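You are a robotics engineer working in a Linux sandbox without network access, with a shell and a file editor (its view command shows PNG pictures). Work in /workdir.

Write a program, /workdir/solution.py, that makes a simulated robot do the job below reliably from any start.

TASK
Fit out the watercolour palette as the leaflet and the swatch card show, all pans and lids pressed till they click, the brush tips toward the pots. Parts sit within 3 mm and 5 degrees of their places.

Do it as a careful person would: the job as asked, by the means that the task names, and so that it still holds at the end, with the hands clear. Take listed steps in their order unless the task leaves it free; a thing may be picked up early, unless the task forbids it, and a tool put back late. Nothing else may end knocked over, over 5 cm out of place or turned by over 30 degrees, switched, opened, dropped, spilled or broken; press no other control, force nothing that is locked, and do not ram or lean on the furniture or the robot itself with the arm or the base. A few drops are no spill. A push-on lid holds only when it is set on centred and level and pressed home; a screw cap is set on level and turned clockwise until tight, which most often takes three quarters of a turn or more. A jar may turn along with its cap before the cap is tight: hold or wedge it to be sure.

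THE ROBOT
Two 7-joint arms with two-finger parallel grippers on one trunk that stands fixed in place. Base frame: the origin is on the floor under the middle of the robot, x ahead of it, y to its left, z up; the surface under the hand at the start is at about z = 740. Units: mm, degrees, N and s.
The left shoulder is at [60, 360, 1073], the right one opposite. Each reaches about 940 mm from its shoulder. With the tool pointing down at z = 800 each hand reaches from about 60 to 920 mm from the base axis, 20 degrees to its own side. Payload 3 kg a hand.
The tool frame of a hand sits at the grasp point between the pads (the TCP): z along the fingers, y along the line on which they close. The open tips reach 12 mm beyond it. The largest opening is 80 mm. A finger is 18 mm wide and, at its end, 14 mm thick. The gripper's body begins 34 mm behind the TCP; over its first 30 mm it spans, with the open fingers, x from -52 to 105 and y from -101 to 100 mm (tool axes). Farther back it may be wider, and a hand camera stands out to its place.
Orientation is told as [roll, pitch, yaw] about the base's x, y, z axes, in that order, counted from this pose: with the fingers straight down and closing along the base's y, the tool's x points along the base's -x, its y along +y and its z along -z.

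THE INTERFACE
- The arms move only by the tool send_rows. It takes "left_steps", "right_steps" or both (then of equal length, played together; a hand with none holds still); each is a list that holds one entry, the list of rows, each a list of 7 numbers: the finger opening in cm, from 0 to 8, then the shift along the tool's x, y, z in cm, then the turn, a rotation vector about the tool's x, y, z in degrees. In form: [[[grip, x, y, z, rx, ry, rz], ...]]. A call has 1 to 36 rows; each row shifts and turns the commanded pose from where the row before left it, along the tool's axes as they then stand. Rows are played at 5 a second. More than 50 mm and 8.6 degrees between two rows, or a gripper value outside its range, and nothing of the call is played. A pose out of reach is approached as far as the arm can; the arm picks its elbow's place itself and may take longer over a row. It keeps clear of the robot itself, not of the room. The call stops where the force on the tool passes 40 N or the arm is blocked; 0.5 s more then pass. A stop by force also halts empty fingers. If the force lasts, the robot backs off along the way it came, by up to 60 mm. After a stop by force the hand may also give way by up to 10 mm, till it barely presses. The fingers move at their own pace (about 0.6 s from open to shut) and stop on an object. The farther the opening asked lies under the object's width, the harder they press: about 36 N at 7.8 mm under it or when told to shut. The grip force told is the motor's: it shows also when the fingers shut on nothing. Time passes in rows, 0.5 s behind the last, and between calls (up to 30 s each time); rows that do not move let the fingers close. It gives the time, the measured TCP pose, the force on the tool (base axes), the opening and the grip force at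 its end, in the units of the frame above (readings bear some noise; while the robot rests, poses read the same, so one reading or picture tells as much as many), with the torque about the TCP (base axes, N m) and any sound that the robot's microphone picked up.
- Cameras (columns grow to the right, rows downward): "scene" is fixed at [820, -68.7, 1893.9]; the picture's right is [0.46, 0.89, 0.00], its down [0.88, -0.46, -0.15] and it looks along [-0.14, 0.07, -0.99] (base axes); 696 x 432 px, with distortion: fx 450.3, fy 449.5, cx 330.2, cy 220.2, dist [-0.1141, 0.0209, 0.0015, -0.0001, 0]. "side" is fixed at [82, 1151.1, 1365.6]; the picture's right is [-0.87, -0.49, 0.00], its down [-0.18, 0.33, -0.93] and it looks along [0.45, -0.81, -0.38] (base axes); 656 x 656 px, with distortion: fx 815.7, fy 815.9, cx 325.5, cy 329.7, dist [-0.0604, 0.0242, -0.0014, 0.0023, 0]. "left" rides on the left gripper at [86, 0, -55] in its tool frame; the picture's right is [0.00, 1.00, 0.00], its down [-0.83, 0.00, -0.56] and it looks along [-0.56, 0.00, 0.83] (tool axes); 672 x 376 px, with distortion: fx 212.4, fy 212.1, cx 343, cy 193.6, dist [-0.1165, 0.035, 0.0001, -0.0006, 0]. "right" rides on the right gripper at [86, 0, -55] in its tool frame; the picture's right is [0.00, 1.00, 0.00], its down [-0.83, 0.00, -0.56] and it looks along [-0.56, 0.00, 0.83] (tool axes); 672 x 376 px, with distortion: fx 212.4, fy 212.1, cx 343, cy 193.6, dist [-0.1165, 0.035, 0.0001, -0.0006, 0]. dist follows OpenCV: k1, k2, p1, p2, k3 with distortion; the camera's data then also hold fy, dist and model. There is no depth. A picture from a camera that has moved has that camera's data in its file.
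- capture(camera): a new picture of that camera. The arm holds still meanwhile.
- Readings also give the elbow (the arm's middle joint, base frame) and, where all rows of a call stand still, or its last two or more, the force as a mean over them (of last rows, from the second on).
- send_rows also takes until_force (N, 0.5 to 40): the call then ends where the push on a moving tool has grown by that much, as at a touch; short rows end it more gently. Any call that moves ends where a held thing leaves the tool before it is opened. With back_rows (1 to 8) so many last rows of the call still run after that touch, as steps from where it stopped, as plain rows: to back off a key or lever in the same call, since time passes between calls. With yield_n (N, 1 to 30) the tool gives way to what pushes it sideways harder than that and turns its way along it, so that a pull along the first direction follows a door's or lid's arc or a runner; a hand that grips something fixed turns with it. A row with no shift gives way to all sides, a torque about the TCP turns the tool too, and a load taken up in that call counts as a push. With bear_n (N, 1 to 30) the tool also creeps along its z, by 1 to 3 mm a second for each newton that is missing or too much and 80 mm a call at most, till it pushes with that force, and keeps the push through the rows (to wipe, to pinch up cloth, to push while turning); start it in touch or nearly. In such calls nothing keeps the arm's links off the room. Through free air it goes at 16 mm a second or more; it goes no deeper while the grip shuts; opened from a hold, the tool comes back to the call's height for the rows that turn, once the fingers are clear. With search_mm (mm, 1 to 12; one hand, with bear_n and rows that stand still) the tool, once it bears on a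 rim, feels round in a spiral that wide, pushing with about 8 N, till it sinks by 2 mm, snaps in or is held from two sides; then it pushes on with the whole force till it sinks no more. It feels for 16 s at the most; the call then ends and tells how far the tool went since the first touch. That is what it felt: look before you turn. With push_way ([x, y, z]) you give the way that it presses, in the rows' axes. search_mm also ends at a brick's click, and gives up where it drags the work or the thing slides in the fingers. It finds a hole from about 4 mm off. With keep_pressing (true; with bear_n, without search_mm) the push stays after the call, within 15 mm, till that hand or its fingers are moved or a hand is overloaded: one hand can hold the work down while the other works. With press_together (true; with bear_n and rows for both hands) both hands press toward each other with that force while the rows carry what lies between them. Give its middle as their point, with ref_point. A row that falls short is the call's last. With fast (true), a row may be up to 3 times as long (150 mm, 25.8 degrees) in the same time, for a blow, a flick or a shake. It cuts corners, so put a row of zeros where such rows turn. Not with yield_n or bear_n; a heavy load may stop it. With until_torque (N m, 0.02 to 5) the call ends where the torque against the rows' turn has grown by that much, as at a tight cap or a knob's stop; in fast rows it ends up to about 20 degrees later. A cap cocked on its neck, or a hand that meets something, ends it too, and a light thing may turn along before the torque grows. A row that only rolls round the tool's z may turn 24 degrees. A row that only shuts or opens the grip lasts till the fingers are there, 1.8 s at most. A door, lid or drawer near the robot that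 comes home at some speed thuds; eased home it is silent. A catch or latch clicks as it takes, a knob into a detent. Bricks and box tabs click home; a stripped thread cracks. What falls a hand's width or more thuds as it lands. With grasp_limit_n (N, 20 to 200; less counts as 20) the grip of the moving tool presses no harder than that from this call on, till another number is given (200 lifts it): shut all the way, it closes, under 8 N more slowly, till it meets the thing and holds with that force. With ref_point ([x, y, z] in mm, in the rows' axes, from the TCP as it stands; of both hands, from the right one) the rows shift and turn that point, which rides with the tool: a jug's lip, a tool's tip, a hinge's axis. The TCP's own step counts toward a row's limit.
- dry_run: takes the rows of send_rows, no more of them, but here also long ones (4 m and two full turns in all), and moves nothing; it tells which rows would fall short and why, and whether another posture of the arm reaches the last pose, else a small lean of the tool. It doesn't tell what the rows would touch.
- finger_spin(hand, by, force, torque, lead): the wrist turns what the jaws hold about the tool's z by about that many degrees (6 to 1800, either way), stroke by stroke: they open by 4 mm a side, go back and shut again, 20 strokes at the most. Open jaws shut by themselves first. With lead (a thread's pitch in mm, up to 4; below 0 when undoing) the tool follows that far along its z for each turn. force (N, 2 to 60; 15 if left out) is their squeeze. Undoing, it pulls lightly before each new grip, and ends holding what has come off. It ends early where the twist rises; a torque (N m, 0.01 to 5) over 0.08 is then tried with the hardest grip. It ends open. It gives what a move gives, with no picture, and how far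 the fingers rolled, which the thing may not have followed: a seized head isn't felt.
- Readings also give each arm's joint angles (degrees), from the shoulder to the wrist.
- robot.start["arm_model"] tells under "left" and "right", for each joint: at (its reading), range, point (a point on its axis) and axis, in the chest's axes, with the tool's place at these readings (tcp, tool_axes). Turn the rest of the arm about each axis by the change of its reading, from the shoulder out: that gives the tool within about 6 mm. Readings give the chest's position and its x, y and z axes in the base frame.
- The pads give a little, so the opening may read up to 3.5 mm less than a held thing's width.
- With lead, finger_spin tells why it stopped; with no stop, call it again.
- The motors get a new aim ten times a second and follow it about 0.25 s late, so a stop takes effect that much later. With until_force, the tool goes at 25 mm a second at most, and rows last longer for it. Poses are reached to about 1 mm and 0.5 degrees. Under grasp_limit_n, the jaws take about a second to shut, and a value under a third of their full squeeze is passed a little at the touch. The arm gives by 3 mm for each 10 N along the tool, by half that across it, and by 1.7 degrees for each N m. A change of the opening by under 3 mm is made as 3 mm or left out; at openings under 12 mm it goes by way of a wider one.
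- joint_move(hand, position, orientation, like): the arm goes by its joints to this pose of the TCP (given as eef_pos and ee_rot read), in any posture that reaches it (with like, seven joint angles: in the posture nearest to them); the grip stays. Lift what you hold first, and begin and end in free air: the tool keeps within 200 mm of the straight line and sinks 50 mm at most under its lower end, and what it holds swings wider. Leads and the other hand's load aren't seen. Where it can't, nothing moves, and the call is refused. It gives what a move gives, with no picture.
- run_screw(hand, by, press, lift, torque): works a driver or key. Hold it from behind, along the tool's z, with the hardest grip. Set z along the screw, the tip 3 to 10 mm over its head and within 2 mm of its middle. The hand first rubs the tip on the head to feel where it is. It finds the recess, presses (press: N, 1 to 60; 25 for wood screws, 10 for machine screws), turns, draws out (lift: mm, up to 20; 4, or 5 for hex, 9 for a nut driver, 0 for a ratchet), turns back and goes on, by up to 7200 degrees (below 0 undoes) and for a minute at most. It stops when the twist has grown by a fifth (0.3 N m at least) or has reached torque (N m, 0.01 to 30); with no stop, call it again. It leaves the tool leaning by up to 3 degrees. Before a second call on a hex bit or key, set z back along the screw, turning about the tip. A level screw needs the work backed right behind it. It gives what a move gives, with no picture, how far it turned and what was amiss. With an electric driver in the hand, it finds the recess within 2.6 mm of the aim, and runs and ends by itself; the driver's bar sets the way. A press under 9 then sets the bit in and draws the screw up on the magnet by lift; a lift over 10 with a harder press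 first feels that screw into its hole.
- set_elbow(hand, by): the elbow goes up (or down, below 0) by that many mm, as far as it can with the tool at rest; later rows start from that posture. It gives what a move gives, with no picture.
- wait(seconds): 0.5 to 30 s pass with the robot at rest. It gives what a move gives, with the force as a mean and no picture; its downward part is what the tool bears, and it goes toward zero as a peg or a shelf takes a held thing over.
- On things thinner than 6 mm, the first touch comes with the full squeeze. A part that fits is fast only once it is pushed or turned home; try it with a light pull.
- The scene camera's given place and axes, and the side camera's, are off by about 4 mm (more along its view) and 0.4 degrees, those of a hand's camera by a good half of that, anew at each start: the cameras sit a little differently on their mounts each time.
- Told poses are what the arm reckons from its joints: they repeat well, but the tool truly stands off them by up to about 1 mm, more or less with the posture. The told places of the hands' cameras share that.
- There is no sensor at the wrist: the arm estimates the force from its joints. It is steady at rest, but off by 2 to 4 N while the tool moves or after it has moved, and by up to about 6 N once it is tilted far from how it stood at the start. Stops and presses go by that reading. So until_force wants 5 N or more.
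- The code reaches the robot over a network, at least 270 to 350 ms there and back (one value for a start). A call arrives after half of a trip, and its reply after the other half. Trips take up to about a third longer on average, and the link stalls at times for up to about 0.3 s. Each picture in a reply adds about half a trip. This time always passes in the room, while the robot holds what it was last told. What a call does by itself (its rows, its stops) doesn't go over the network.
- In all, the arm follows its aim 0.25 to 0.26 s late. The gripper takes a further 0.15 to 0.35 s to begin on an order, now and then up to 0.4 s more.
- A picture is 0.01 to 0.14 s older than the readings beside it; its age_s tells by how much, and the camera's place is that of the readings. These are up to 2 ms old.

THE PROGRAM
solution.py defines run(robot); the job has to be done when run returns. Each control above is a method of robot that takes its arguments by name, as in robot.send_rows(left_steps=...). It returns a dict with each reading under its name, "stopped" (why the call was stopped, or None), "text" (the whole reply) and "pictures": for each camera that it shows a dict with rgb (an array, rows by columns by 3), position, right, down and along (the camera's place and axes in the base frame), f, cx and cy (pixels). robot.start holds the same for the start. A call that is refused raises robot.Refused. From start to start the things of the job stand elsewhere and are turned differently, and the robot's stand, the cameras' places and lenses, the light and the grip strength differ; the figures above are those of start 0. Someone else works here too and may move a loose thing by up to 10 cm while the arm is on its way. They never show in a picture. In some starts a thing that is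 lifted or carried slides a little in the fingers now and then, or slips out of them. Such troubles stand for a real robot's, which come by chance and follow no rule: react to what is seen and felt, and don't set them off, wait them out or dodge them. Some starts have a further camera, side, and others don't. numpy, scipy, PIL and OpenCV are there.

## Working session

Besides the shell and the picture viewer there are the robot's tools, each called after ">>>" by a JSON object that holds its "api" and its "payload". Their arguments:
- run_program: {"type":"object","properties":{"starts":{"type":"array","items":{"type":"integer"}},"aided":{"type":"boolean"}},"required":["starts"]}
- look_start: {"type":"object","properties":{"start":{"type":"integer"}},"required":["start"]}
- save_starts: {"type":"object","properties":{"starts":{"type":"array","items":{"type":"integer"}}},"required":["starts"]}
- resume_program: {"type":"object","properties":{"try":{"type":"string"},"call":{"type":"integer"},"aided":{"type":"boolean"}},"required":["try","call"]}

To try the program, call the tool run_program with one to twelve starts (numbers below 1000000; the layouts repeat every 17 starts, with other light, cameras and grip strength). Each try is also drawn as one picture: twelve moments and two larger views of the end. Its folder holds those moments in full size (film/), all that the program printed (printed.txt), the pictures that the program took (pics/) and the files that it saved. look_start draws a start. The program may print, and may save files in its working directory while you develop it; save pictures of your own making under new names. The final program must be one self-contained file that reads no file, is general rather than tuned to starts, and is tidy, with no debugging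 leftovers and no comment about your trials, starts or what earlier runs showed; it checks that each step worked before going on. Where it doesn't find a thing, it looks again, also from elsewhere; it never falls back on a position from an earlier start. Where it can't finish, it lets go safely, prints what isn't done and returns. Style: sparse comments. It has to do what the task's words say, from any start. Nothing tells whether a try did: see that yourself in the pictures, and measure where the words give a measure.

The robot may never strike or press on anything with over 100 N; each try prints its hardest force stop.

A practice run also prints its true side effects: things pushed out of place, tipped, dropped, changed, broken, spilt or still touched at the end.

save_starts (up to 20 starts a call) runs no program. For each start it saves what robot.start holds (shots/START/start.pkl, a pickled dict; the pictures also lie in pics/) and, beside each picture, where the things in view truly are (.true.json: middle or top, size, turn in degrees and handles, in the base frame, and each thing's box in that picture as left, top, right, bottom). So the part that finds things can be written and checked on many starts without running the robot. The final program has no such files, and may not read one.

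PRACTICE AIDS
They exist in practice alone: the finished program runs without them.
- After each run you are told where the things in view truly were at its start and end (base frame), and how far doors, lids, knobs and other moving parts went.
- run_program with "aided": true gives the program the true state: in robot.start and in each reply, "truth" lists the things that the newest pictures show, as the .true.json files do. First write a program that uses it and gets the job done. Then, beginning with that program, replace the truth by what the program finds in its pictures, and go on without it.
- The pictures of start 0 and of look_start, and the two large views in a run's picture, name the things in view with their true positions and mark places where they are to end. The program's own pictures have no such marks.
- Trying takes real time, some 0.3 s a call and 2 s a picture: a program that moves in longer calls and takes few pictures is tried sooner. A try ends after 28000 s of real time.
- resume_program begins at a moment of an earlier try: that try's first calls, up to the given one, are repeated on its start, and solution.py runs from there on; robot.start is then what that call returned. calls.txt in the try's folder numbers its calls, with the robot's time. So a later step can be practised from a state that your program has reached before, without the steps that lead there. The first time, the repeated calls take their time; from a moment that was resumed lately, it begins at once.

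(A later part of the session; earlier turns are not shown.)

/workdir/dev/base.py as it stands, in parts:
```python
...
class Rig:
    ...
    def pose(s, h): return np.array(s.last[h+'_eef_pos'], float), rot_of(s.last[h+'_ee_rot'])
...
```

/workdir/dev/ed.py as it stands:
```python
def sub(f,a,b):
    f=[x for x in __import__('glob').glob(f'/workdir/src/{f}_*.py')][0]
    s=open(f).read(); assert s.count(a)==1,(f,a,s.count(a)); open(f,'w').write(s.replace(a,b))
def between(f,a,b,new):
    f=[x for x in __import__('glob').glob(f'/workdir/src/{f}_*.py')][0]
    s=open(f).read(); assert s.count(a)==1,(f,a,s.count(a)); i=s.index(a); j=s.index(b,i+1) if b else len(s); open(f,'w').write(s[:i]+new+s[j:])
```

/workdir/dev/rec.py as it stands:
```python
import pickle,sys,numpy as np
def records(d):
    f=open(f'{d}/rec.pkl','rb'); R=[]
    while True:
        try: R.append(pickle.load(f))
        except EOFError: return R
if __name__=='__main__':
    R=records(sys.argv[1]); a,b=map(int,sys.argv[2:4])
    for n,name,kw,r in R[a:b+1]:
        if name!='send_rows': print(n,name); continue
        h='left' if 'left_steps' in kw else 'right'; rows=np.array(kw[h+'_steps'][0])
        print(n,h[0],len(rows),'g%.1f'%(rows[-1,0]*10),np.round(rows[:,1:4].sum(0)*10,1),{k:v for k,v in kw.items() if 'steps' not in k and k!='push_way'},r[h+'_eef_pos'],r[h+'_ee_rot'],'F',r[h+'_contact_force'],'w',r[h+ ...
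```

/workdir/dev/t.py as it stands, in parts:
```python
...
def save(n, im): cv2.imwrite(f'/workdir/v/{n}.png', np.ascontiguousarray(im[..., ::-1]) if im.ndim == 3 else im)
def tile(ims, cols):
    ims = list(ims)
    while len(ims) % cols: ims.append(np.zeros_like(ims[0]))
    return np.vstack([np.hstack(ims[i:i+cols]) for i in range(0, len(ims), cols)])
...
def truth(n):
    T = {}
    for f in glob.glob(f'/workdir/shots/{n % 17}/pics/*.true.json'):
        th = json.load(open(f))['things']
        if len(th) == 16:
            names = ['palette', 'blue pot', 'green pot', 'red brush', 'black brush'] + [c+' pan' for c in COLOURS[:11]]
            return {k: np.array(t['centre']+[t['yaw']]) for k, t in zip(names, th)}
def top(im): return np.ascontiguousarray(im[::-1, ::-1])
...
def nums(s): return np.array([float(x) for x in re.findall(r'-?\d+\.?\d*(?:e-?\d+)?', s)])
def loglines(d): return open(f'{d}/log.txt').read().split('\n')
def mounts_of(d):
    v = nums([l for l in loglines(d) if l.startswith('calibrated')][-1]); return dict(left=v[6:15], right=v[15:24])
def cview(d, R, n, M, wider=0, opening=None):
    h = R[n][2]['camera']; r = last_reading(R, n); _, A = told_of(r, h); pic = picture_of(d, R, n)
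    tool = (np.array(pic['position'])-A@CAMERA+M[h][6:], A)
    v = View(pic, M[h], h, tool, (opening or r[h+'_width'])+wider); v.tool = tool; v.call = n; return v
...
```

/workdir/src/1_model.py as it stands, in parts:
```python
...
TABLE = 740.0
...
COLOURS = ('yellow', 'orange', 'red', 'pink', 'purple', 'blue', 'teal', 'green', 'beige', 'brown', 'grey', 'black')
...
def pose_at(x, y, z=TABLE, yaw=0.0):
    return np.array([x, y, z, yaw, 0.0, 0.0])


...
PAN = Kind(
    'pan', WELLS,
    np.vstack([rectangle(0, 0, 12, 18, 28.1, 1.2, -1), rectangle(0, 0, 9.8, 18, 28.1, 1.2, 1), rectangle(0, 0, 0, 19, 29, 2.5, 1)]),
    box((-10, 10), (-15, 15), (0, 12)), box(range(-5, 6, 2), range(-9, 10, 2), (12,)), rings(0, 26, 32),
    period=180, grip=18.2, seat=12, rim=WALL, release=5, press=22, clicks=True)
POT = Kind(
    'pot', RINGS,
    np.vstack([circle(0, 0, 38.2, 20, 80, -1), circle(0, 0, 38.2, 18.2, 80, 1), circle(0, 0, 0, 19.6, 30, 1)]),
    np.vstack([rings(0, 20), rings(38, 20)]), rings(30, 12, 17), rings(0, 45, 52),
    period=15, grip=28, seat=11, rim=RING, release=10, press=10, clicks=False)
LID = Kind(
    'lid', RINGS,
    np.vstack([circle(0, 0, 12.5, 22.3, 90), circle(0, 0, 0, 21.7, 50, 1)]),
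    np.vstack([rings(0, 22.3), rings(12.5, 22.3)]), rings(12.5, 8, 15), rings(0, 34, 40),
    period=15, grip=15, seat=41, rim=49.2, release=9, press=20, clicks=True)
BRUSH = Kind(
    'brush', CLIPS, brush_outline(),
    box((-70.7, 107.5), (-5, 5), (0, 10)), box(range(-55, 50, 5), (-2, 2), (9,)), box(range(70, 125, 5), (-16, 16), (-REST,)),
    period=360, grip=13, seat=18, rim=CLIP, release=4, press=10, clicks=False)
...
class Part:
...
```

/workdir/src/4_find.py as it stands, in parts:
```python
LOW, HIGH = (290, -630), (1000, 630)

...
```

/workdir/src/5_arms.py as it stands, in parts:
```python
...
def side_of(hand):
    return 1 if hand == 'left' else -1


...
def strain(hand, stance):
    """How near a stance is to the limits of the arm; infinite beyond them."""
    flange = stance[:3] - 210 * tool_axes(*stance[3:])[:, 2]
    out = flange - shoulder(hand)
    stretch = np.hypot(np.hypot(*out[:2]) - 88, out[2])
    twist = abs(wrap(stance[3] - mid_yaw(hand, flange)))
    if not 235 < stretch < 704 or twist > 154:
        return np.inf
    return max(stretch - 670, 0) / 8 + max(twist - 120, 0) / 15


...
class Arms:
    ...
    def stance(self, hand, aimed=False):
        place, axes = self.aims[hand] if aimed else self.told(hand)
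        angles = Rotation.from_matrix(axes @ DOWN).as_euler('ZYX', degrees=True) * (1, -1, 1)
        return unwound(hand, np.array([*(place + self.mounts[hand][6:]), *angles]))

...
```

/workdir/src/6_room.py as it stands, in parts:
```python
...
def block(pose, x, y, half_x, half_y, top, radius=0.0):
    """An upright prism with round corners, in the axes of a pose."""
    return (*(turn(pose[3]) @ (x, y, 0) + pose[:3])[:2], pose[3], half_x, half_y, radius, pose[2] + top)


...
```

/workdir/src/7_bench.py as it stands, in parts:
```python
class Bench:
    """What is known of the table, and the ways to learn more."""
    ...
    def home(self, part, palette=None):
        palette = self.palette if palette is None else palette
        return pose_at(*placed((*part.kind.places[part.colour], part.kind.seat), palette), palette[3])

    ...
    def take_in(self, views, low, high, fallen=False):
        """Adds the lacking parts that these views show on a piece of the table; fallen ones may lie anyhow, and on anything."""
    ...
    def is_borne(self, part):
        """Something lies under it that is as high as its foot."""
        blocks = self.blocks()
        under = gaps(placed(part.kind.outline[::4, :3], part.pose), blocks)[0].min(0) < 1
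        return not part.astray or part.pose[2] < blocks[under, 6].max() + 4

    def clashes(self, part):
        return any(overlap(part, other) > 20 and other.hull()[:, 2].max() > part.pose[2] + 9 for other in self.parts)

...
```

```bash
cd /workdir; tail -32 runs/016_start21/log.txt | cut -c1-220; grep -v '^      ' runs/016_start22/log.txt | grep -E '^(STEP|TROUBLE|  seen|  ident)' | cut -c1-150 | awk 'NR>18' | head -110
```

```text
  seen pan 0 [ 433.84 -390.24  740.    160.41] 1.46 [0.76 0.71 0.26] 9
  seen pan 0 [624.22 365.56 740.    59.64] 1.45 [0.74 0.72 0.16] 8
  seen pan 0 [ 752.74 -361.8   740.     15.6 ] 1.36 [0.62 0.76 0.43] 7
  seen pan 0 [ 442.8  -170.49  740.    170.84] 1.35 [0.63 0.77 1.08] 6
  seen pan 0 [518.79 218.08 740.   129.79] 1.22 [0.6  0.64 0.34] 5
  seen pan 0 [524.62 406.04 740.   171.05] 1.21 [0.61 0.62 0.5 ] 4
  seen pan 0 [350.17 117.03 740.   110.78] 1.21 [0.66 0.59 0.92] 3
  seen pan 0 [759.58 316.83 740.     7.47] 1.14 [0.62 0.55 0.4 ] 2
  seen pan 0 [463.18 328.83 740.    80.53] 0.88 [0.36 0.52 0.07] 1
STEP flip yellow 93.4 None [ 621.17 -292.93  740.     72.9     0.      0.  ]
STEP flip beige 93.4 None [ 779.87 -484.57  740.    153.95    0.      0.  ]
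STEP flip green 93.4 None [ 752.74 -361.8   740.     15.6     0.      0.  ]
STEP flip brown 93.4 ('left', 180) [524.62 406.04 740.   171.05   0.     0.  ]
      move left [524.62 406.04 843.2   -8.95   0.     0.  ] miss [-0.27  0.32 -0.82] [-0.1  -0.1   0.15]
      slack left 50 [-0.57 -0.26 -0.  ] aim off [-0.24  0.65 -0.83]
    confirm brown pan [50] [524.37 405.73 740.   170.54   0.     0.  ] moved [-0.25 -0.32  0.   -0.51] 0.81
      move left [536.83 403.65 801.49  -9.46 -48.     0.  ] miss [-0.14 -0.25  0.7 ] [ 0.19  0.2  -0.17]
      move left [536.83 403.65 765.38  -9.46 -48.     0.  ] miss [ 0.06 -0.65 -0.08] [-0.1   0.1   0.09]
      move left [536.83 403.65 757.38  -9.46 -48.     0.  ] miss [ 0.06 -0.85  0.22] [-0.1   0.1   0.09]
      move left [536.83 403.65 773.38  -9.46 -48.     0.  ] miss [-0.34  0.25 -0.28] [-0.1   0.1   0.09]
      move left [515.99 407.12 778.72  -9.46  30.     0.  ] miss [-0.39 -0.42  0.27] [ 0.02 -0.1   0.21]
      move left [515.99 407.12 767.72  -9.46  30.     0.  ] miss [ 0.51 -0.02  2.97] [ 0.12 -0.1   0.21]
      move left [536.83 403.65 769.38  -9.46 -48.     0.  ] miss [0.76 0.25 0.92] [ 0.32  0.4  -0.11]
      move left [536.83 403.65 761.38  -9.46 -48.     0.  ] miss [ 0.26  0.25 -0.18] [ 0.32  0.4  -0.11]
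      move left [536.83 403.65 773.38  -9.46 -48.     0.  ] miss [-0.24 -0.45  0.22] [-0.03 -0.1   0.03]
      move left [515.99 407.12 778.72  -9.46  30.     0.  ] miss [0.21 0.18 0.17] [-0.23 -0.    0.12]
      move left [515.99 407.12 763.72  -9.46  30.     0.  ] miss [0.41 0.38 6.57] [ 0.22  0.2  -0.14]
      move left [515.99 407.12 763.72  -9.46  30.     0.  ] miss [0.41 0.18 4.27] [ 0.27  0.3  -0.05]
      move left [516.39 407.3  920.    -9.4   29.7   -0.3 ] miss [-0.2   0.6  -0.51] [-0.   0.1 -0. ]
      move left [600. 540. 920.  -0.   0.   0.] miss [ 0.29 -0.2   0.69] [0.  0.  0.1]
straightened left [-18.0, 15.1, -0.4, 122.8, 0.5, 42.1, -18.8]
END ['black brush', 'red brush', 'blue pot', 'green pot', 'blue lid', 'green lid', 'yellow pan', 'blue pan', 'beige pan', 'red pan', 'orange pan', 'green pan', 'black pan', 'purple pan', 'teal pan', 'pink pan', 'grey pan
STEP flip yellow 98.6 ('right', 180) [ 645.16 -243.71  740.    156.25    0.      0.  ]
  seen pan 2 [ 645.4  -242.22  740.    156.77] 1.63 [0.86 0.78 0.18] 1
  identified 2 [ 645.56 -242.12  740.    157.03    0.      0.  ] [ 0.61  0.37 -0.01 -0.01] 0.23
STEP yellow pan 256.5 ('right', 180, -48.0, 0, 10.0, 0.0, 2, False)
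  seen pan 0 [ 642.12 -242.23  740.    156.69] 1.35 [0.83 0.53 0.31] 1
  identified 0 [ 643.41 -241.95  740.    156.8     0.      0.  ] [ 0.62  0.27 -0.44] 0.41
STEP yellow pan 353.4 ('right', 180, 0, 0, 10.0, 0, 0, array([685.05, -38.03, 752.  , 165.92]))
STEP orange pan 386.4 ('left', 0, 0, 0, 10.0, 0, 0, array([658.82, -31.15, 752.  , 345.58]))
TROUBLE 174 injected orange pan at [640.55 -25.94]
TROUBLE 175 the orange pan is not in the hand
  seen pan 0 [644.27 -40.9  755.     6.71] 1.44 [0.76 0.76 1.08] 1
  identified 0 [643.24 -40.4  754.58   6.03  -0.9    0.74] [ 0.62  0.63  0.33 -0.12] 0.96
STEP orange pan 463.1 ('left', 0, 0, 0, 10.0, 0, 0, array([ 670.  , -120.  ,  740.  ,    6.03]))
STEP orange pan 494.4 ('right', 0, 0, 0, 10.0, 0, 0, array([658.71, -32.12, 752.  , 345.79]))
STEP red pan 530.5 ('right', 0, 0, 0, 10.0, 0, 0, array([632.58, -25.13, 752.  , 345.47]))
TROUBLE 239 injected red pan at [473.03  -7.01]
TROUBLE 240 the red pan is not in the hand
  seen pan 2 [575.78 -10.94 751.   165.74] 1.39 [0.75 0.67 0.27] 1
  identified 2 [582.1  -12.42 751.53 165.97  -0.47 -12.38] [ 0.26 -0.05 -0.53  0.15] 0.11
STEP red pan 604.7 ('left', 0, 0, 0, 10.0, 0, 2, array([ 580.  , -120.  ,  740.  ,  165.97]))
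TROUBLE 267 the red pan is not in the hand
  seen pan 0 [463.73  24.44 755.     5.81] 1.48 [0.75 0.83 1.35] 1
  identified 0 [464.53  24.75 756.51   5.77   0.15   0.82] [ 0.74  0.74  0.74 -0.21  0.27] 1.05
STEP red pan 678.2 ('left', 0, 0, 0, 10.0, 0, 0, array([460.  , -90.  , 740.  ,   5.77]))
STEP red pan 704.1 ('left', 0, 0, 0, 10.0, 0, 0, array([632.29, -25.57, 752.  , 345.78]))
STEP pink pan 750.7 ('left', 90, -20, 0, 10.0, 0, 0, array([ 730.  , -120.  ,  740.  ,   78.79]))
STEP pink pan 779.5 ('right', 0, 0, 0, 10.0, 0, 0, array([610.8 , -19.67, 752.  , 345.61]))
TROUBLE 349 injected pink pan at [597.56  93.67]
TROUBLE 350 the pink pan is not in the hand
  seen pan 2 [630.1   91.14 751.   171.1 ] 0.95 [0.36 0.65 1.16] 1
  identified 2 [630.68  90.13 750.94 172.66  -1.08  -3.82] [ 0.48  0.27 -0.23] 1.08
STEP pink pan 862.9 ('left', 0, 0, 0, 10.0, 0, 2, array([640.  , 180.  , 740.  , 172.66]))
STEP pink pan 893.1 ('left', 0, -48.0, 0, 10.0, 0.0, 2, False)
  seen pan 0 [640.13 181.37 740.   172.72] 1.5 [0.8  0.7  0.16] 1
  identified 0 [638.84 180.86 740.   173.17   0.     0.  ] [ 0.68  0.49 -0.2 ] 0.19
STEP pink pan 980.7 ('left', 180, 0, 0, 10.0, 0, 0, array([606.44, -18.61, 752.  , 165.74]))
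STEP purple pan 1012.6 ('left', 180, 0, 0, 10.0, 0, 0, array([579.75, -11.7 , 752.  , 165.63]))
TROUBLE 448 injected purple pan at [657.35 -35.2 ]
TROUBLE 449 the purple pan is not in the hand
  seen pan 2 [ 634.28 -100.33  740.    155.03] 1.59 [0.84 0.76 0.21] 1
  identified 2 [ 633.99 -100.24  740.    155.39    0.      0.  ] [ 0.63  0.35 -0.01 -0.01] 0.2
STEP purple pan 1086.6 ('left', 90, 0, 0, 10.0, 0, 2, array([ 610.  , -120.  ,  740.  ,  155.39]))
STEP purple pan 1118.7 ('right', 180, -48.0, 0, 10.0, 0.0, 2, False)
  seen pan 0 [ 612.16 -121.15  740.    155.33] 1.44 [0.65 0.8  0.4 ] 1
  identified 0 [ 611.5  -118.91  740.    157.14    0.      0.  ] [0.64 0.27] 0.45
STEP purple pan 1211.7 ('right', 180, 0, 0, 10.0, 0, 0, array([580.17, -12.28, 752.  , 165.73]))
STEP blue pan 1247.9 ('right', 0, 0, 0, 10.0, 0, 0, array([556.98,  -6.13, 752.  , 165.53]))
TROUBLE 551 injected blue pan at [553.14 143.07]
TROUBLE 552 the blue pan is not in the hand
  seen pan 0 [536.65 177.64 740.     6.56] 1.52 [0.75 0.79 0.3 ] 1
  identified 0 [535.27 178.22 740.     6.84   0.     0.  ] [ 0.76  0.28 -0.46] 0.39
STEP blue pan 1331.3 ('left', 270, 0, 0, 10.0, 0, 0, array([580.  , 180.  , 740.  ,   6.84]))
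STEP blue pan 1359.4 ('left', 180, 0, 0, 10.0, 0, 0, array([554.24,  -7.17, 752.  , -14.25]))
TROUBLE 602 stopped in row 2 (left hand): the held thing left the tool; the commanded pose is now the measured one
STEP teal pan 1391.6 ('left', 180, 0, 0, 10.0, 0, 0, array([697.2 ,  12.32, 752.  , 165.67]))
TROUBLE 614 injected teal pan at [697.2   12.32]
TROUBLE 615 the teal pan is not in the hand
  seen pan 0 [697.05  12.34 751.   165.41] 1.37 [0.7  0.76 0.88] 1
  identified 0 [697.29  12.46 752.11 166.33   2.97  -0.19] [0.63 0.54 0.57 0.15] 1.03
STEP teal pan 1469.3 ('left', 90, 0, 0, 10.0, 0, 0, array([730.  , 150.  , 740.  , 166.33]))
STEP teal pan 1498.1 ('left', 180, 0, 0, 10.0, 0, 0, array([698.07,  12.24, 752.  , 165.82]))
STEP green pan 1530.6 ('left', 180, 0, 0, 10.0, 0, 0, array([671.34,  19.23, 752.  , 165.64]))
STEP beige pan 1563.0 ('right', 270, 20, 0, 10.0, 0, 0, array([ 730.  , -150.  ,  740.  ,  116.07]))
STEP beige pan 1593.5 ('right', 180, 0, 0, 10.0, 0, 0, array([645.2 ,  25.56, 752.  , 165.65]))
STEP brown pan 1625.7 ('left', 270, 20, 0, 10.0, 0, 0, array([730.  , 150.  , 740.  ,  50.63]))
STEP brown pan 1658.4 ('left', 0, 0, 0, 10.0, 0, 0, array([618.87,  32.37, 752.  , 345.51]))
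STEP grey pan 1691.7 ('left', 180, 0, 0, 10.0, 0, 0, array([593.01,  38.76, 752.  , 165.6 ]))
TROUBLE 764 injected grey pan at [591.59  25.18]
TROUBLE 765 the grey pan is not in the hand
  seen pan 0 [605.19 -20.5  755.   166.09] 1.28 [0.85 0.67 3.04] 1
  identified 0 [604.86 -21.26 753.37 163.47  -7.14  -5.31] [0.23 0.12 0.09] 3.16
  seen pan 0 [579.38 -14.58 759.   165.28] 1.23 [0.73 0.83 6.04] 1
  identified 0 [578.28 -10.68 754.37 165.82   8.4   -1.2 ] [-0.03  0.12  0.  ] 5.96
  seen pan 0 [554.01  -7.72 755.   165.2 ] 1.14 [0.72 0.84 8.32] 1
  identified 0 [552.45  -5.26 753.03 165.82   1.32  -0.39] [ 0.12 -0.06 -0.13] 8.52
  seen pan 0 [630.69 -27.67 755.   164.4 ] 1.05 [0.77 0.81 9.08] 1
  identified 0 [630.99 -25.06 753.16 166.69   3.66   0.65] [ 0.15 -0.06  0.  ] 8.18
  seen pan 0 [617.57  31.33 755.   165.46] 1.04 [0.68 0.7  6.14] 1
  identified 0 [618.39  35.8  755.16 166.92   3.23  -4.08] [ 0.09  0.01 -0.59] 6.39
  seen pan 0 [654.98 -33.57 755.   166.8 ] 0.88 [ 0.78  0.72 10.75] 1
  identified 0 [657.28 -33.84 751.25 164.69  -0.05   3.71] [ 0.26 -0.09 -0.18] 9.58
  seen pan 0 [ 295.93 -362.95  740.      1.18] 0.58 [0.22 0.42 1.15] 1
  identified 0 [ 296.02 -370.13  740.     -0.15    0.      0.  ] [-0.06 -0.04 -0.11 -0.1  -0.08] 0.89
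  seen pan 2 [ 296.35 -399.71  740.      0.31] 0.57 [0.2 0.5 2.6] 1
  identified 0 [ 296.09 -407.55  740.     -0.24    0.      0.  ] [-0.13 -0.09 -0.01] 0.14
  seen pan 0 [ 529.84 -315.89  755.    134.23] 0.49 [0.25 0.31 1.25] 1
  identified 0 [ 537.72 -311.86  751.    163.95    0.      0.  ] [-0.06 -0.07 -0.04 -0.04] 0.7
  seen pan 1 [ 324.13 -567.35  740.     79.11] 0.48 [0.24 0.3  1.1 ] 1
  identified 1 [ 324.13 -567.35  740.     79.11    0.      0.  ] [-0.05] 1.1
  seen pan 0 [ 296.14 -428.48  740.      0.48] 0.48 [0.17 0.41 2.03] 1
TROUBLE 867 the hand fell short
  seen pan 0 [694.8   10.82 755.   164.76] 0.98 [0.71 0.77 8.79] 1
  identified 0 [696.91  11.32 752.88 163.21  -5.09  -0.39] [ 0.18 -0.11 -0.23] 8.87
  seen pan 0 [605.49 -19.94 755.   166.32] 0.91 [0.82 0.67 3.24] 1
  identified 0 [604.74 -21.14 752.99 163.28  -7.8   -4.39] [0.29 0.13 0.15] 3.16
  seen pan 0 [652.97 -33.22 759.   164.59] 0.91 [ 0.79  0.71 10.22] 1
  identified 0 [657.13 -33.47 751.76 165.08   0.21   2.31] [-0.25 -0.22  0.15] 9.42
  seen pan 0 [579.56 -14.44 759.   166.22] 0.88 [0.66 0.82 5.63] 1
  identified 0 [579.   -12.19 752.83 165.46  -0.69  -5.28] [-0.    0.23  0.  ] 5.99
  seen pan 0 [617.22  29.5  759.   166.45] 0.84 [0.65 0.81 6.11] 1
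  identified 0 [618.61  33.62 752.84 166.4    1.43  -2.56] [0.05 0.21 0.  ] 6.44
  seen pan 0 [643.2   23.52 755.   164.59] 0.81 [0.59 0.62 6.51] 1
  identified 0 [645.    26.07 752.32 167.15   4.57  -5.22] [0.3  0.02 0.09] 6.37
  seen pan 0 [ 314.29 -311.91  740.    102.92] 0.5 [0.16 0.37 0.51] 1
  identified 0 [ 314.29 -311.91  740.    102.92    0.      0.  ] [-0.03 -0.04] 0.51
  seen pan 1 [ 294.96 -381.83  740.     81.27] 0.48 [0.21 0.37 1.99] 1
  identified 1 [ 294.96 -381.83  740.     81.27    0.      0.  ] [-0.1] 1.99
  seen pan 0 [ 295.83 -333.84  740.      1.39] 0.47 [0.16 0.4  1.85] 1
  identified 0 [ 295.83 -333.84  740.      1.39    0.      0.  ] [-0.09 -0.14] 1.85
TROUBLE 967 the hand fell short
```

```bash
cd /workdir && grep -n -B12 -m1 'TROUBLE 867' runs/016_start22/log.txt | cut -c1-260; tail -12 runs/016_start22/log.txt | cut -c1-330; grep -E 'move.* 30\. +0\. +\]' runs/016_start22/log.txt | cut -c1-130; python - <<'E'
import sys; sys.path.insert(0,'dev')
from rec import records
R=records('runs/016_start22')
for n in (860,863,865,866,867,967,1000,1288):
    r=R[n][3]
    print(n,R[n][1],[ (h,r.get(h+'_eef_pos'),r.get(h+'_ee_rot'),r.get(h+'_joint angles'),r.get(h+'_contact_force')) for h in ('right',)])
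E
```

```text
1117-      move right [ 366.95 -567.35  829.9    -0.    -20.      0.  ] miss [0.91 0.5  0.75] [ 0.07  0.   -0.19]
1118-      slack right 860 [ 0.28 -0.48 -0.54] aim off [0.5  0.27 0.24]
1119-      move right [ 367.75 -566.91  840.88    0.2   -20.     -0.  ] miss [-0.4  -0.2  -0.29] [-0.03 -0.1   0.09]
1120-      move right [ 323.49 -569.1   840.88   70.     10.      0.  ] miss [-0.24 -0.01 -0.19] [ 0.2 -0.1  0. ]
1121-      slack right 863 [ 0.57 -0.38  0.31] aim off [0.14 0.09 0.72]
1122-    confirm None pan [858, 860, 863] [ 320.6  -570.73  740.     73.56    0.      0.  ] moved [-3.53 -3.38  0.   -5.55] 0.15
1123-  identified 1 [ 324.13 -567.35  740.     79.11    0.      0.  ] [-0.05] 1.1
1124-  seen pan 0 [ 296.14 -428.48  740.      0.48] 0.48 [0.17 0.41 2.03] 1
1125-      move right [ 323.55 -569.01  920.     70.     10.1    -0.2 ] miss [-0.3  -0.4   0.24] [ 0.   0.1 -0. ]
1126-      move right [ 600. -540.  920.    0.    0.    0.] miss [ 0.25 -0.71 -1.06] [-0.2  0.1  0.4]
1127-      move left [ 285.28 -398.65  880.79  -70.     10.      0.  ] miss [ 7.29 22.63  0.92] [-0.48  0.1  -1.58]
1128-      move left [ 285.28 -398.65  880.79  -70.     10.      0.  ] miss [ 7.99 22.13  0.92] [-0.5   0.   -1.67]
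1129:TROUBLE 867 the hand fell short
      move left [ 293.25 -333.6   920.      9.8    10.     -0.1 ] miss [  0.     0.   -47.48] [-0. -0. -0.]
      move left [ 293.25 -333.6   920.      9.8    10.     -0.1 ] miss [  0.     0.   -47.48] [-0. -0. -0.]
TROUBLE 1281 the hand fell short
      move left [ 293.25 -333.6   920.      9.8    10.     -0.1 ] miss [  0.     0.   -47.48] [-0. -0. -0.]
      move left [ 293.25 -333.6   920.      9.8    10.     -0.1 ] miss [  0.     0.   -47.48] [-0. -0. -0.]
      move left [ 293.25 -333.6   920.      9.8    10.     -0.1 ] miss [  0.     0.   -47.48] [-0. -0. -0.]
      move left [ 293.25 -333.6   920.      9.8    10.     -0.1 ] miss [  0.     0.   -47.48] [-0. -0. -0.]
      move left [ 293.25 -333.6   920.      9.8    10.     -0.1 ] miss [  0.     0.   -47.48] [-0. -0. -0.]
      move left [ 293.25 -333.6   920.      9.8    10.     -0.1 ] miss [  0.     0.   -47.48] [-0. -0. -0.]
      move left [ 293.25 -333.6   920.      9.8    10.     -0.1 ] miss [  0.     0.   -47.48] [-0. -0. -0.]
      move left [ 293.25 -333.6   920.      9.8    10.     -0.1 ] miss [  0.     0.   -47.48] [-0. -0. -0.]
END ['red brush', 'black brush', 'blue pot', 'green pot', 'blue lid', 'green lid', 'black pan'] 17 2620.2
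      move right [ 637.65 -239.23  778.72  -23.76   30.      0.  ] miss [-0.05  0.76  0.46] [ 0.27 -0.1   0.12]
      move right [ 637.65 -239.23  767.72  -23.76   30.      0.  ] miss [-0.35 -0.14 -0.14] [-0.33  0.   -0.05]
      move right [ 637.65 -239.23  778.72  -23.76   30.      0.  ] miss [-0.05 -0.44  0.26] [0.02 0.1  0.03]
      move right [ 637.65 -239.23  763.72  -23.76   30.      0.  ] miss [-0.25 -0.04  1.76] [-0.08 -0.    0.03]
      move right [ 637.99 -239.05  778.72  -24.64   30.      0.  ] miss [0.12 0.65 0.36] [0.08 0.   0.14]
      move right [ 637.99 -239.05  767.72  -24.64   30.      0.  ] miss [-0.28  0.15 -0.04] [0.13 0.1  0.23]
      move right [ 637.99 -239.05  778.72  -24.64   30.      0.  ] miss [-0.58 -0.25 -0.14] [-0.07  0.1   0.05]
      move right [ 637.99 -239.05  763.72  -24.64   30.      0.  ] miss [-0.48 -0.15  0.46] [-0.17  0.1   0.05]
      move left [ 647.15  179.91  778.72 -186.98   30.      0.  ] miss [ 0.12 -0.81  0.55] [0.11 0.2  0.19]
      move left [ 647.15  179.91  767.72 -186.98   30.      0.  ] miss [0.22 0.09 0.05] [0.06 0.1  0.1 ]
      move left [ 647.15  179.91  778.72 -186.98   30.      0.  ] miss [ 0.12 -0.31 -0.15] [-0.24  0.1   0.1 ]
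      move left [ 647.15  179.91  763.72 -186.98   30.      0.  ] miss [-0.28 -0.01  0.95] [-0.09 -0.3   0.02]
      move right [ 603.56 -116.53  778.72  -24.37   30.      0.  ] miss [-0.18  0.74  0.01] [0.32 0.1  0.2 ]
      move right [ 603.56 -116.53  767.72  -24.37   30.      0.  ] miss [-0.68 -0.36 -0.39] [ 0.07  0.1  -0.23]
      move right [ 603.56 -116.53  778.72  -24.37   30.      0.  ] miss [0.12 0.54 0.31] [0.07 0.4  0.12]
      move right [ 603.56 -116.53  763.72  -24.37   30.      0.  ] miss [-0.08 -0.56  1.01] [ 0.07 -0.2   0.11]
860 capture [('right', None, None, None, None)]
863 capture [('right', None, None, None, None)]
865 send_rows [('right', [600.0, -540.2, 918.6], [0.2, 0.1, -0.4], [-21.8, 15.4, 3.3, 122.6, -1.1, 42.2, -17.4], [-1.0, 1.0, 1.5])]
866 send_rows [('right', [599.8, -539.9, 919.0], [0.2, 0.0, -0.2], [-21.8, 15.3, 3.4, 122.7, -1.1, 42.1, -17.5], [0.2, 3.2, 1.0])]
867 send_rows [('right', [599.9, -540.1, 918.8], [0.2, 0.0, -0.2], [-21.8, 15.3, 3.3, 122.6, -1.1, 42.1, -17.6], [0.2, 3.1, 0.8])]
967 send_rows [('right', [600.4, -538.5, 920.3], [-0.1, 0.1, 0.0], [-15.4, 15.2, -2.9, 122.6, 1.0, 42.3, -19.0], [1.3, 0.9, 1.1])]
1000 send_rows [('right', [600.4, -538.5, 920.3], [-0.1, 0.1, 0.0], [-15.4, 15.2, -2.9, 122.6, 1.0, 42.3, -19.0], [1.2, 0.9, 1.0])]
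1288 send_rows [('right', [600.4, -538.5, 920.3], [-0.1, 0.1, 0.0], [-15.4, 15.2, -2.9, 122.6, 1.0, 42.3, -19.0], [1.7, 0.8, 1.1])]
```

```bash
cd /workdir && grep '  seen' runs/016_start21/log.txt | head -10 | cut -c1-80; ls runs/016_start21/film; python - <<'E'
import sys,glob,pickle,re; sys.path.insert(0,'dev')
import numpy as np
from rec import records
R=records('runs/016_start21')
for n in range(52,68):
    r=R[n][3]; print(n,R[n][1],r.get('left_eef_pos'),r.get('left_ee_rot'),r.get('left_contact_force'),r.get('left_wrist_torque'),r.get('left_width'))
T=pickle.load(open('dev/truth.pkl','rb'))
P=np.array([t[:2] for n in range(17) for k,t in T[n].items()]); print(P.min(0),P.max(0),np.sort(P[:,0])[:8])
pts=[]
for f in glob.glob('runs/01[1346]*/log.txt'):
    for l in open(f):
        m=re.match(r'\s+move (left|right) \[(.*?)\] miss \[(.*?)\]',l)
        if m:
            g=np.array(m[2].split(),float); s=1 if m[1]=='left' else -1; miss=np.linalg.norm(np.array(m[3].split(),float))
            if g[1]*s<0: pts.append((round(g[0]+g[1]*s),round(g[0]),round(g[1]*s),round(g[2]),round(g[3]*s),round(g[4]),round(miss)))
pts=sorted(set(pts)); print(pts[:40])
E
```

```text
  seen brush 0 [676.32 339.3  753.   272.79] 1.42 [0.77 0.67 0.44] 2
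  seen brush 0 [715.81 340.86 753.   272.36] 1.33 [0.73 0.65 1.02] 1
  seen pot 0 [ 720.07 -260.57  740.      0.  ] 1.25 [0.82 0.65 4.42] 2
  seen pot 0 [ 399.3  -322.49  740.      0.  ] 1.23 [0.83 0.68 5.68] 1
  seen lid 0 [ 593.61 -361.63  740.      0.  ] 1.4 [0.77 0.77 2.86] 2
  seen lid 0 [ 473.05 -111.83  740.      0.  ] 1.16 [0.63 0.77 4.81] 1
  seen pan 0 [ 621.17 -292.93  740.     72.9 ] 1.53 [0.78 0.76 0.36] 12
  seen pan 0 [ 498.67 -300.41  740.      2.69] 1.48 [0.7  0.8  0.31] 11
  seen pan 0 [ 779.87 -484.57  740.    153.95] 1.48 [0.77 0.72 0.08] 10
  seen pan 0 [ 433.84 -390.24  740.    160.41] 1.46 [0.76 0.71 0.26] 9
00_0s.png
01_10s.png
02_23s.png
03_38s.png
04_49s.png
05_63s.png
06_69s.png
07_85s.png
08_127s.png
09_142s.png
10_159s.png
11_168s.png
52 send_rows [536.8, 403.2, 802.1] [0.0, 48.2, -9.2] [-1.3, -1.9, -0.9] [-0.4, 0.22, -0.52] 39.9
53 send_rows [537.0, 402.8, 765.2] [0.0, 48.1, -9.6] [-0.2, -1.4, 0.8] [-0.36, 0.19, -0.33] 39.9
54 send_rows [537.0, 402.6, 757.5] [0.0, 48.1, -9.6] [-0.3, -0.6, 0.0] [-0.4, 0.23, -0.24] 39.9
55 send_rows [537.0, 402.6, 757.6] [0.0, 48.1, -9.6] [-0.4, -0.5, 0.1] [-0.4, 0.23, -0.25] 0.0
56 send_rows [536.6, 403.7, 773.0] [0.0, 48.1, -9.6] [-0.8, -2.3, -2.4] [-0.38, 0.34, -0.33] 0.0
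57 send_rows [515.7, 406.5, 778.9] [0.1, -30.1, -9.7] [3.5, 0.2, 2.3] [0.13, 0.37, -0.2] 0.0
58 send_rows [516.6, 406.9, 770.6] [0.0, -30.1, -9.7] [2.3, -0.4, 0.9] [-0.06, -0.01, 0.0] 0.0
59 send_rows [516.5, 407.2, 770.5] [0.0, -30.1, -9.6] [1.3, -0.6, 1.8] [0.0, -0.03, -0.08] 39.9
60 send_rows [537.7, 403.7, 770.2] [-0.2, 48.4, -9.3] [-1.2, -1.1, 0.5] [-0.44, 0.02, -0.21] 39.9
61 send_rows [537.2, 403.7, 761.1] [-0.2, 48.4, -9.3] [-1.0, -1.5, -0.2] [-0.45, 0.38, -0.5] 39.9
62 send_rows [537.2, 403.7, 761.2] [-0.2, 48.4, -9.3] [-0.7, -1.6, 0.0] [-0.44, 0.4, -0.51] 0.0
63 send_rows [536.7, 403.0, 773.5] [0.0, 47.9, -9.5] [0.1, -1.9, -1.5] [-0.26, 0.52, -0.46] 0.0
64 send_rows [516.3, 407.1, 778.8] [0.3, -30.0, -9.6] [1.9, -1.2, 2.1] [0.16, 0.27, -0.04] 0.0
65 send_rows [516.5, 407.3, 770.2] [-0.3, -29.8, -9.3] [-0.1, 0.8, 2.8] [0.08, 0.21, -0.26] 0.0
66 send_rows [516.5, 407.1, 767.9] [-0.3, -29.7, -9.4] [0.6, -0.5, 3.5] [0.18, 0.33, -0.11] 0.0
67 send_rows [516.4, 407.1, 767.9] [-0.4, -29.7, -9.4] [0.7, -0.5, 3.6] [0.17, 0.33, -0.12] 39.9
[ 350.         -589.52503575] [896. 512.] [350.         367.         368.         370.         383.436231
 390.         390.58467835 395.        ]
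[(-113, 285, -399, 881, -70, 10, 24), (-103, 295, -398, 920, -70, 10, 2), (-102, 296, -398, 841, -70, 10, 1), (-86, 294, -380, 841, -70, 10, 1), (-86, 294, -380, 920, -70, 10, 0), (-83, 293, -377, 920, -68, 10, 1), (-66, 294, -360, 920, -70, 10, 2), (-66, 295, -361, 841, -70, 10, 3), (-41, 293, -334, 899, 10, 10, 27), (-41, 293, -334, 899, 10, 10, 28), (-40, 293, -334, 920, 10, 10, 47), (-40, 294, -334, 841, 10, 10, 1), (-38, 295, -333, 920, -70, 10, 1), (-37, 295, -332, 841, -70, 10, 0), (-37, 295, -332, 841, -70, 10, 6), (2, 315, -313, 841, -230, 10, 1), (3, 314, -310, 841, -70, 10, 1), (4, 313, -310, 920, -70, 10, 0), (23, 339, -315, 758, -15, 0, 1), (23, 339, -315, 798, -15, 0, 0), (24, 339, -315, 929, -15, 0, 1), (29, 344, -315, 843, -15, 0, 2), (32, 348, -316, 843, -168, 0, 1), (33, 348, -315, 758, -168, 0, 0), (33, 348, -315, 798, -168, 0, 0), (33, 348, -315, 843, -166, 0, 1), (33, 348, -315, 843, -166, 0, 4), (33, 348, -315, 920, -168, 0, 0), (36, 347, -311, 758, -166, 0, 1), (36, 347, -311, 798, -166, 0, 1), (36, 347, -311, 929, -166, 0, 1), (126, 426, -300, 758, -1, 0, 1), (126, 426, -300, 798, -1, 0, 1), (126, 426, -300, 929, -1, 0, 0), (133, 430, -297, 843, 0, 0, 3), (185, 452, -267, 843, -38, 0, 1), (187, 452, -265, 758, -38, 0, 1), (187, 452, -265, 798, -38, 0, 1), (188, 453, -265, 804, -38, 0, 1), (210, 449, -239, 843, -18, 0, 2)]
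```

```bash
cd /workdir && python - <<'E'
exec(open('dev/ed.py').read())
sub(4,"LOW, HIGH = (290, -630)","LOW, HIGH = (310, -630)")
sub(5,"if not 235 < stretch < 704 or twist > 154:","if not 235 < stretch < 704 or twist > 154 or stance[0] + stance[1] * side_of(hand) < 10:")
E
grep -A40 'TROUBLE 765' runs/016_start22/log.txt | grep -E 'slack|palette' | cut -c1-140 | head -12
cat > /tmp/t3.py <<'E'
exec(open('/workdir/dev/t.py').read())
d='runs/016_start22'; R=records(d); M=mounts_of(d)
b=Bench.__new__(Bench); b.parts=[]; b.stands=[]; b.phantoms=[]; b.leads=[]; b.fixtures=[block(pose_at(0,0),0,0,5000,5000,0)]
b.palette=pose_at(*nums([l for l in loglines(d) if l.startswith('    palette')][-1].split(']')[1])[:4]); b.palette[2]=TABLE
for c in COLOURS[:10]:
    p=Part(PAN,None,c,done=True); p.pose=b.home(p); b.parts.append(p)
b.parts.append(Part(PAN,pose_at(0,0),'black',[(1,np.arange(12)[::-1]*1.)]))
caps=[n for n in range(766,800) if R[n][1]=='capture']; print(caps)
vs=[cview(d,R,n,M) for n in caps[2:7]]
save('a',tile([cv2.resize(top(v.rgb)[60:330,130:540],None,fx=1.6,fy=1.6) for v in vs[:4]],2))
b.look_closely=lambda place:vs[2:5]
for k in (POT,LID,BRUSH): b.parts+=[Part(k,pose_at(0,100*i),c) for i,c in enumerate(k.places)]
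def choose(kind,found,sure):
    for sc,p in sorted(found,key=lambda f:-f[0])[:60]:
        if b.is_borne(p) and not b.clashes(p): print('     cand',round(sc,2),p.kind.quarters,p.pose[:4],p.dbg,p.thru)
b.choose=choose
t0=time.time(); b.take_in(vs[:2],np.array([420,-150]),np.array([760,190]),True); print(time.time()-t0)
E
python /tmp/t3.py | head -30
```

```text
      slack left 768 [-0.99  0.8  -0.34] aim off [ 0.29  0.27 -0.29]
      slack left 770 [-0.94  0.43 -0.13] aim off [ 0.35 -0.23  0.22]
palette again [584.75  38.96 740.   165.69   0.     0.  ] 0.5823787649612534
    palette [768, 770] [584.95  38.79 739.65 165.69   0.05   0.19] 0.69
      slack left 772 [-1.02  0.48  0.46] aim off [-0.29 -0.23  0.54]
      slack left 774 [-1.33  0.43 -0.03] aim off [-0.31 -0.21 -0.41]
      slack left 776 [-0.72  0.4   0.01] aim off [0.11 0.5  0.08]
      slack left 778 [-1.06  0.12  0.26] aim off [-0.28  0.    0.04]
      slack left 781 [-0.64  0.71 -0.12] aim off [0.83 0.42 0.33]
      slack left 783 [-0.69  0.32 -0.07] aim off [-0.42 -0.41 -0.3 ]
      slack left 785 [-1.14  0.33 -0.22] aim off [-0.36 -0.04 -0.35]
      slack left 788 [-0.8   0.67  0.11] aim off [0.16 0.36 0.11]
[768, 770, 772, 774, 776, 778, 781, 783, 785, 788, 790, 792, 795, 797, 799]
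     cand 1.27 0 [605.25 -20.61 755.   166.04] [0.81 0.7  3.02] 0.08
     cand 1.22 0 [604.28 -20.74 759.   166.24] [0.76 0.69 3.07] 0.08
     cand 1.14 0 [579.81 -14.4  755.   165.51] [0.71 0.84 5.92] 0.11
     cand 1.14 0 [553.92  -7.67 755.   165.38] [0.74 0.82 8.33] 0.0
     cand 1.14 0 [579.38 -14.55 759.   165.35] [0.72 0.82 6.14] 0.09
     cand 1.12 0 [602.77 -22.38 764.   165.7 ] [0.78 0.67 3.23] 0.17
     cand 1.11 0 [576.96 -13.99 764.   165.53] [0.73 0.77 6.15] 0.08
     cand 1.1 0 [551.79  -7.39 759.   165.74] [0.71 0.82 8.26] 0.02
     cand 1.06 0 [630.84 -27.68 755.   164.3 ] [0.77 0.81 9.05] 0.07
     cand 1.05 0 [617.63  31.48 755.   165.49] [0.67 0.72 6.15] 0.03
     cand 1.0 0 [616.95  29.61 759.   168.14] [0.61 0.75 6.35] 0.03
     cand 0.98 0 [629.64 -27.38 759.   164.65] [0.77 0.8  8.93] 0.14
     cand 0.93 0 [615.69  28.65 764.   168.32] [0.53 0.78 6.49] 0.05
     cand 0.88 0 [680.52 -39.57 755.   164.87] [ 0.79  0.71 12.05] 0.02
     cand 0.87 0 [655.24 -33.67 755.   166.41] [ 0.78  0.7  10.68] 0.08
     cand 0.87 0 [693.4   11.27 755.   165.42] [0.67 0.73 8.91] 0.09
     cand 0.83 0 [639.11  23.56 764.   166.77] [0.55 0.72 6.49] 0.1
     cand 0.82 0 [551.87  -8.25 764.   165.38] [0.7  0.68 8.32] 0.14
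     cand 0.82 0 [641.11  23.59 759.   164.78] [0.56 0.68 6.38] 0.1
     cand 0.81 0 [653.13 -33.54 759.   167.04] [ 0.73  0.69 10.61] 0.08
     cand 0.8 0 [625.6  -27.27 764.   165.62] [0.78 0.71 9.18] 0.23
     cand 0.79 0 [601.93 105.77 751.   165.48] [0.24 0.56 0.13] 0.0
     cand 0.79 0 [669.57  17.83 755.   166.47] [0.6  0.71 8.94] 0.08
     cand 0.78 0 [642.64  24.04 755.   164.23] [0.56 0.65 6.61] 0.09
     cand 0.78 0 [690.97  10.69 759.   165.55] [0.61 0.75 8.81] 0.14
     cand 0.78 0 [602.97 108.56 746.   166.38] [0.22 0.57 0.41] 0.0
     cand 0.77 0 [678.34 -38.94 759.   164.82] [ 0.75  0.63 11.92] 0.02
     cand 0.73 2 [566.38  41.97 751.   167.8 ] [0.38 0.62 0.11] 0.27
     cand 0.73 0 [650.66 -33.4  764.   167.15] [ 0.69  0.65 10.69] 0.08
```

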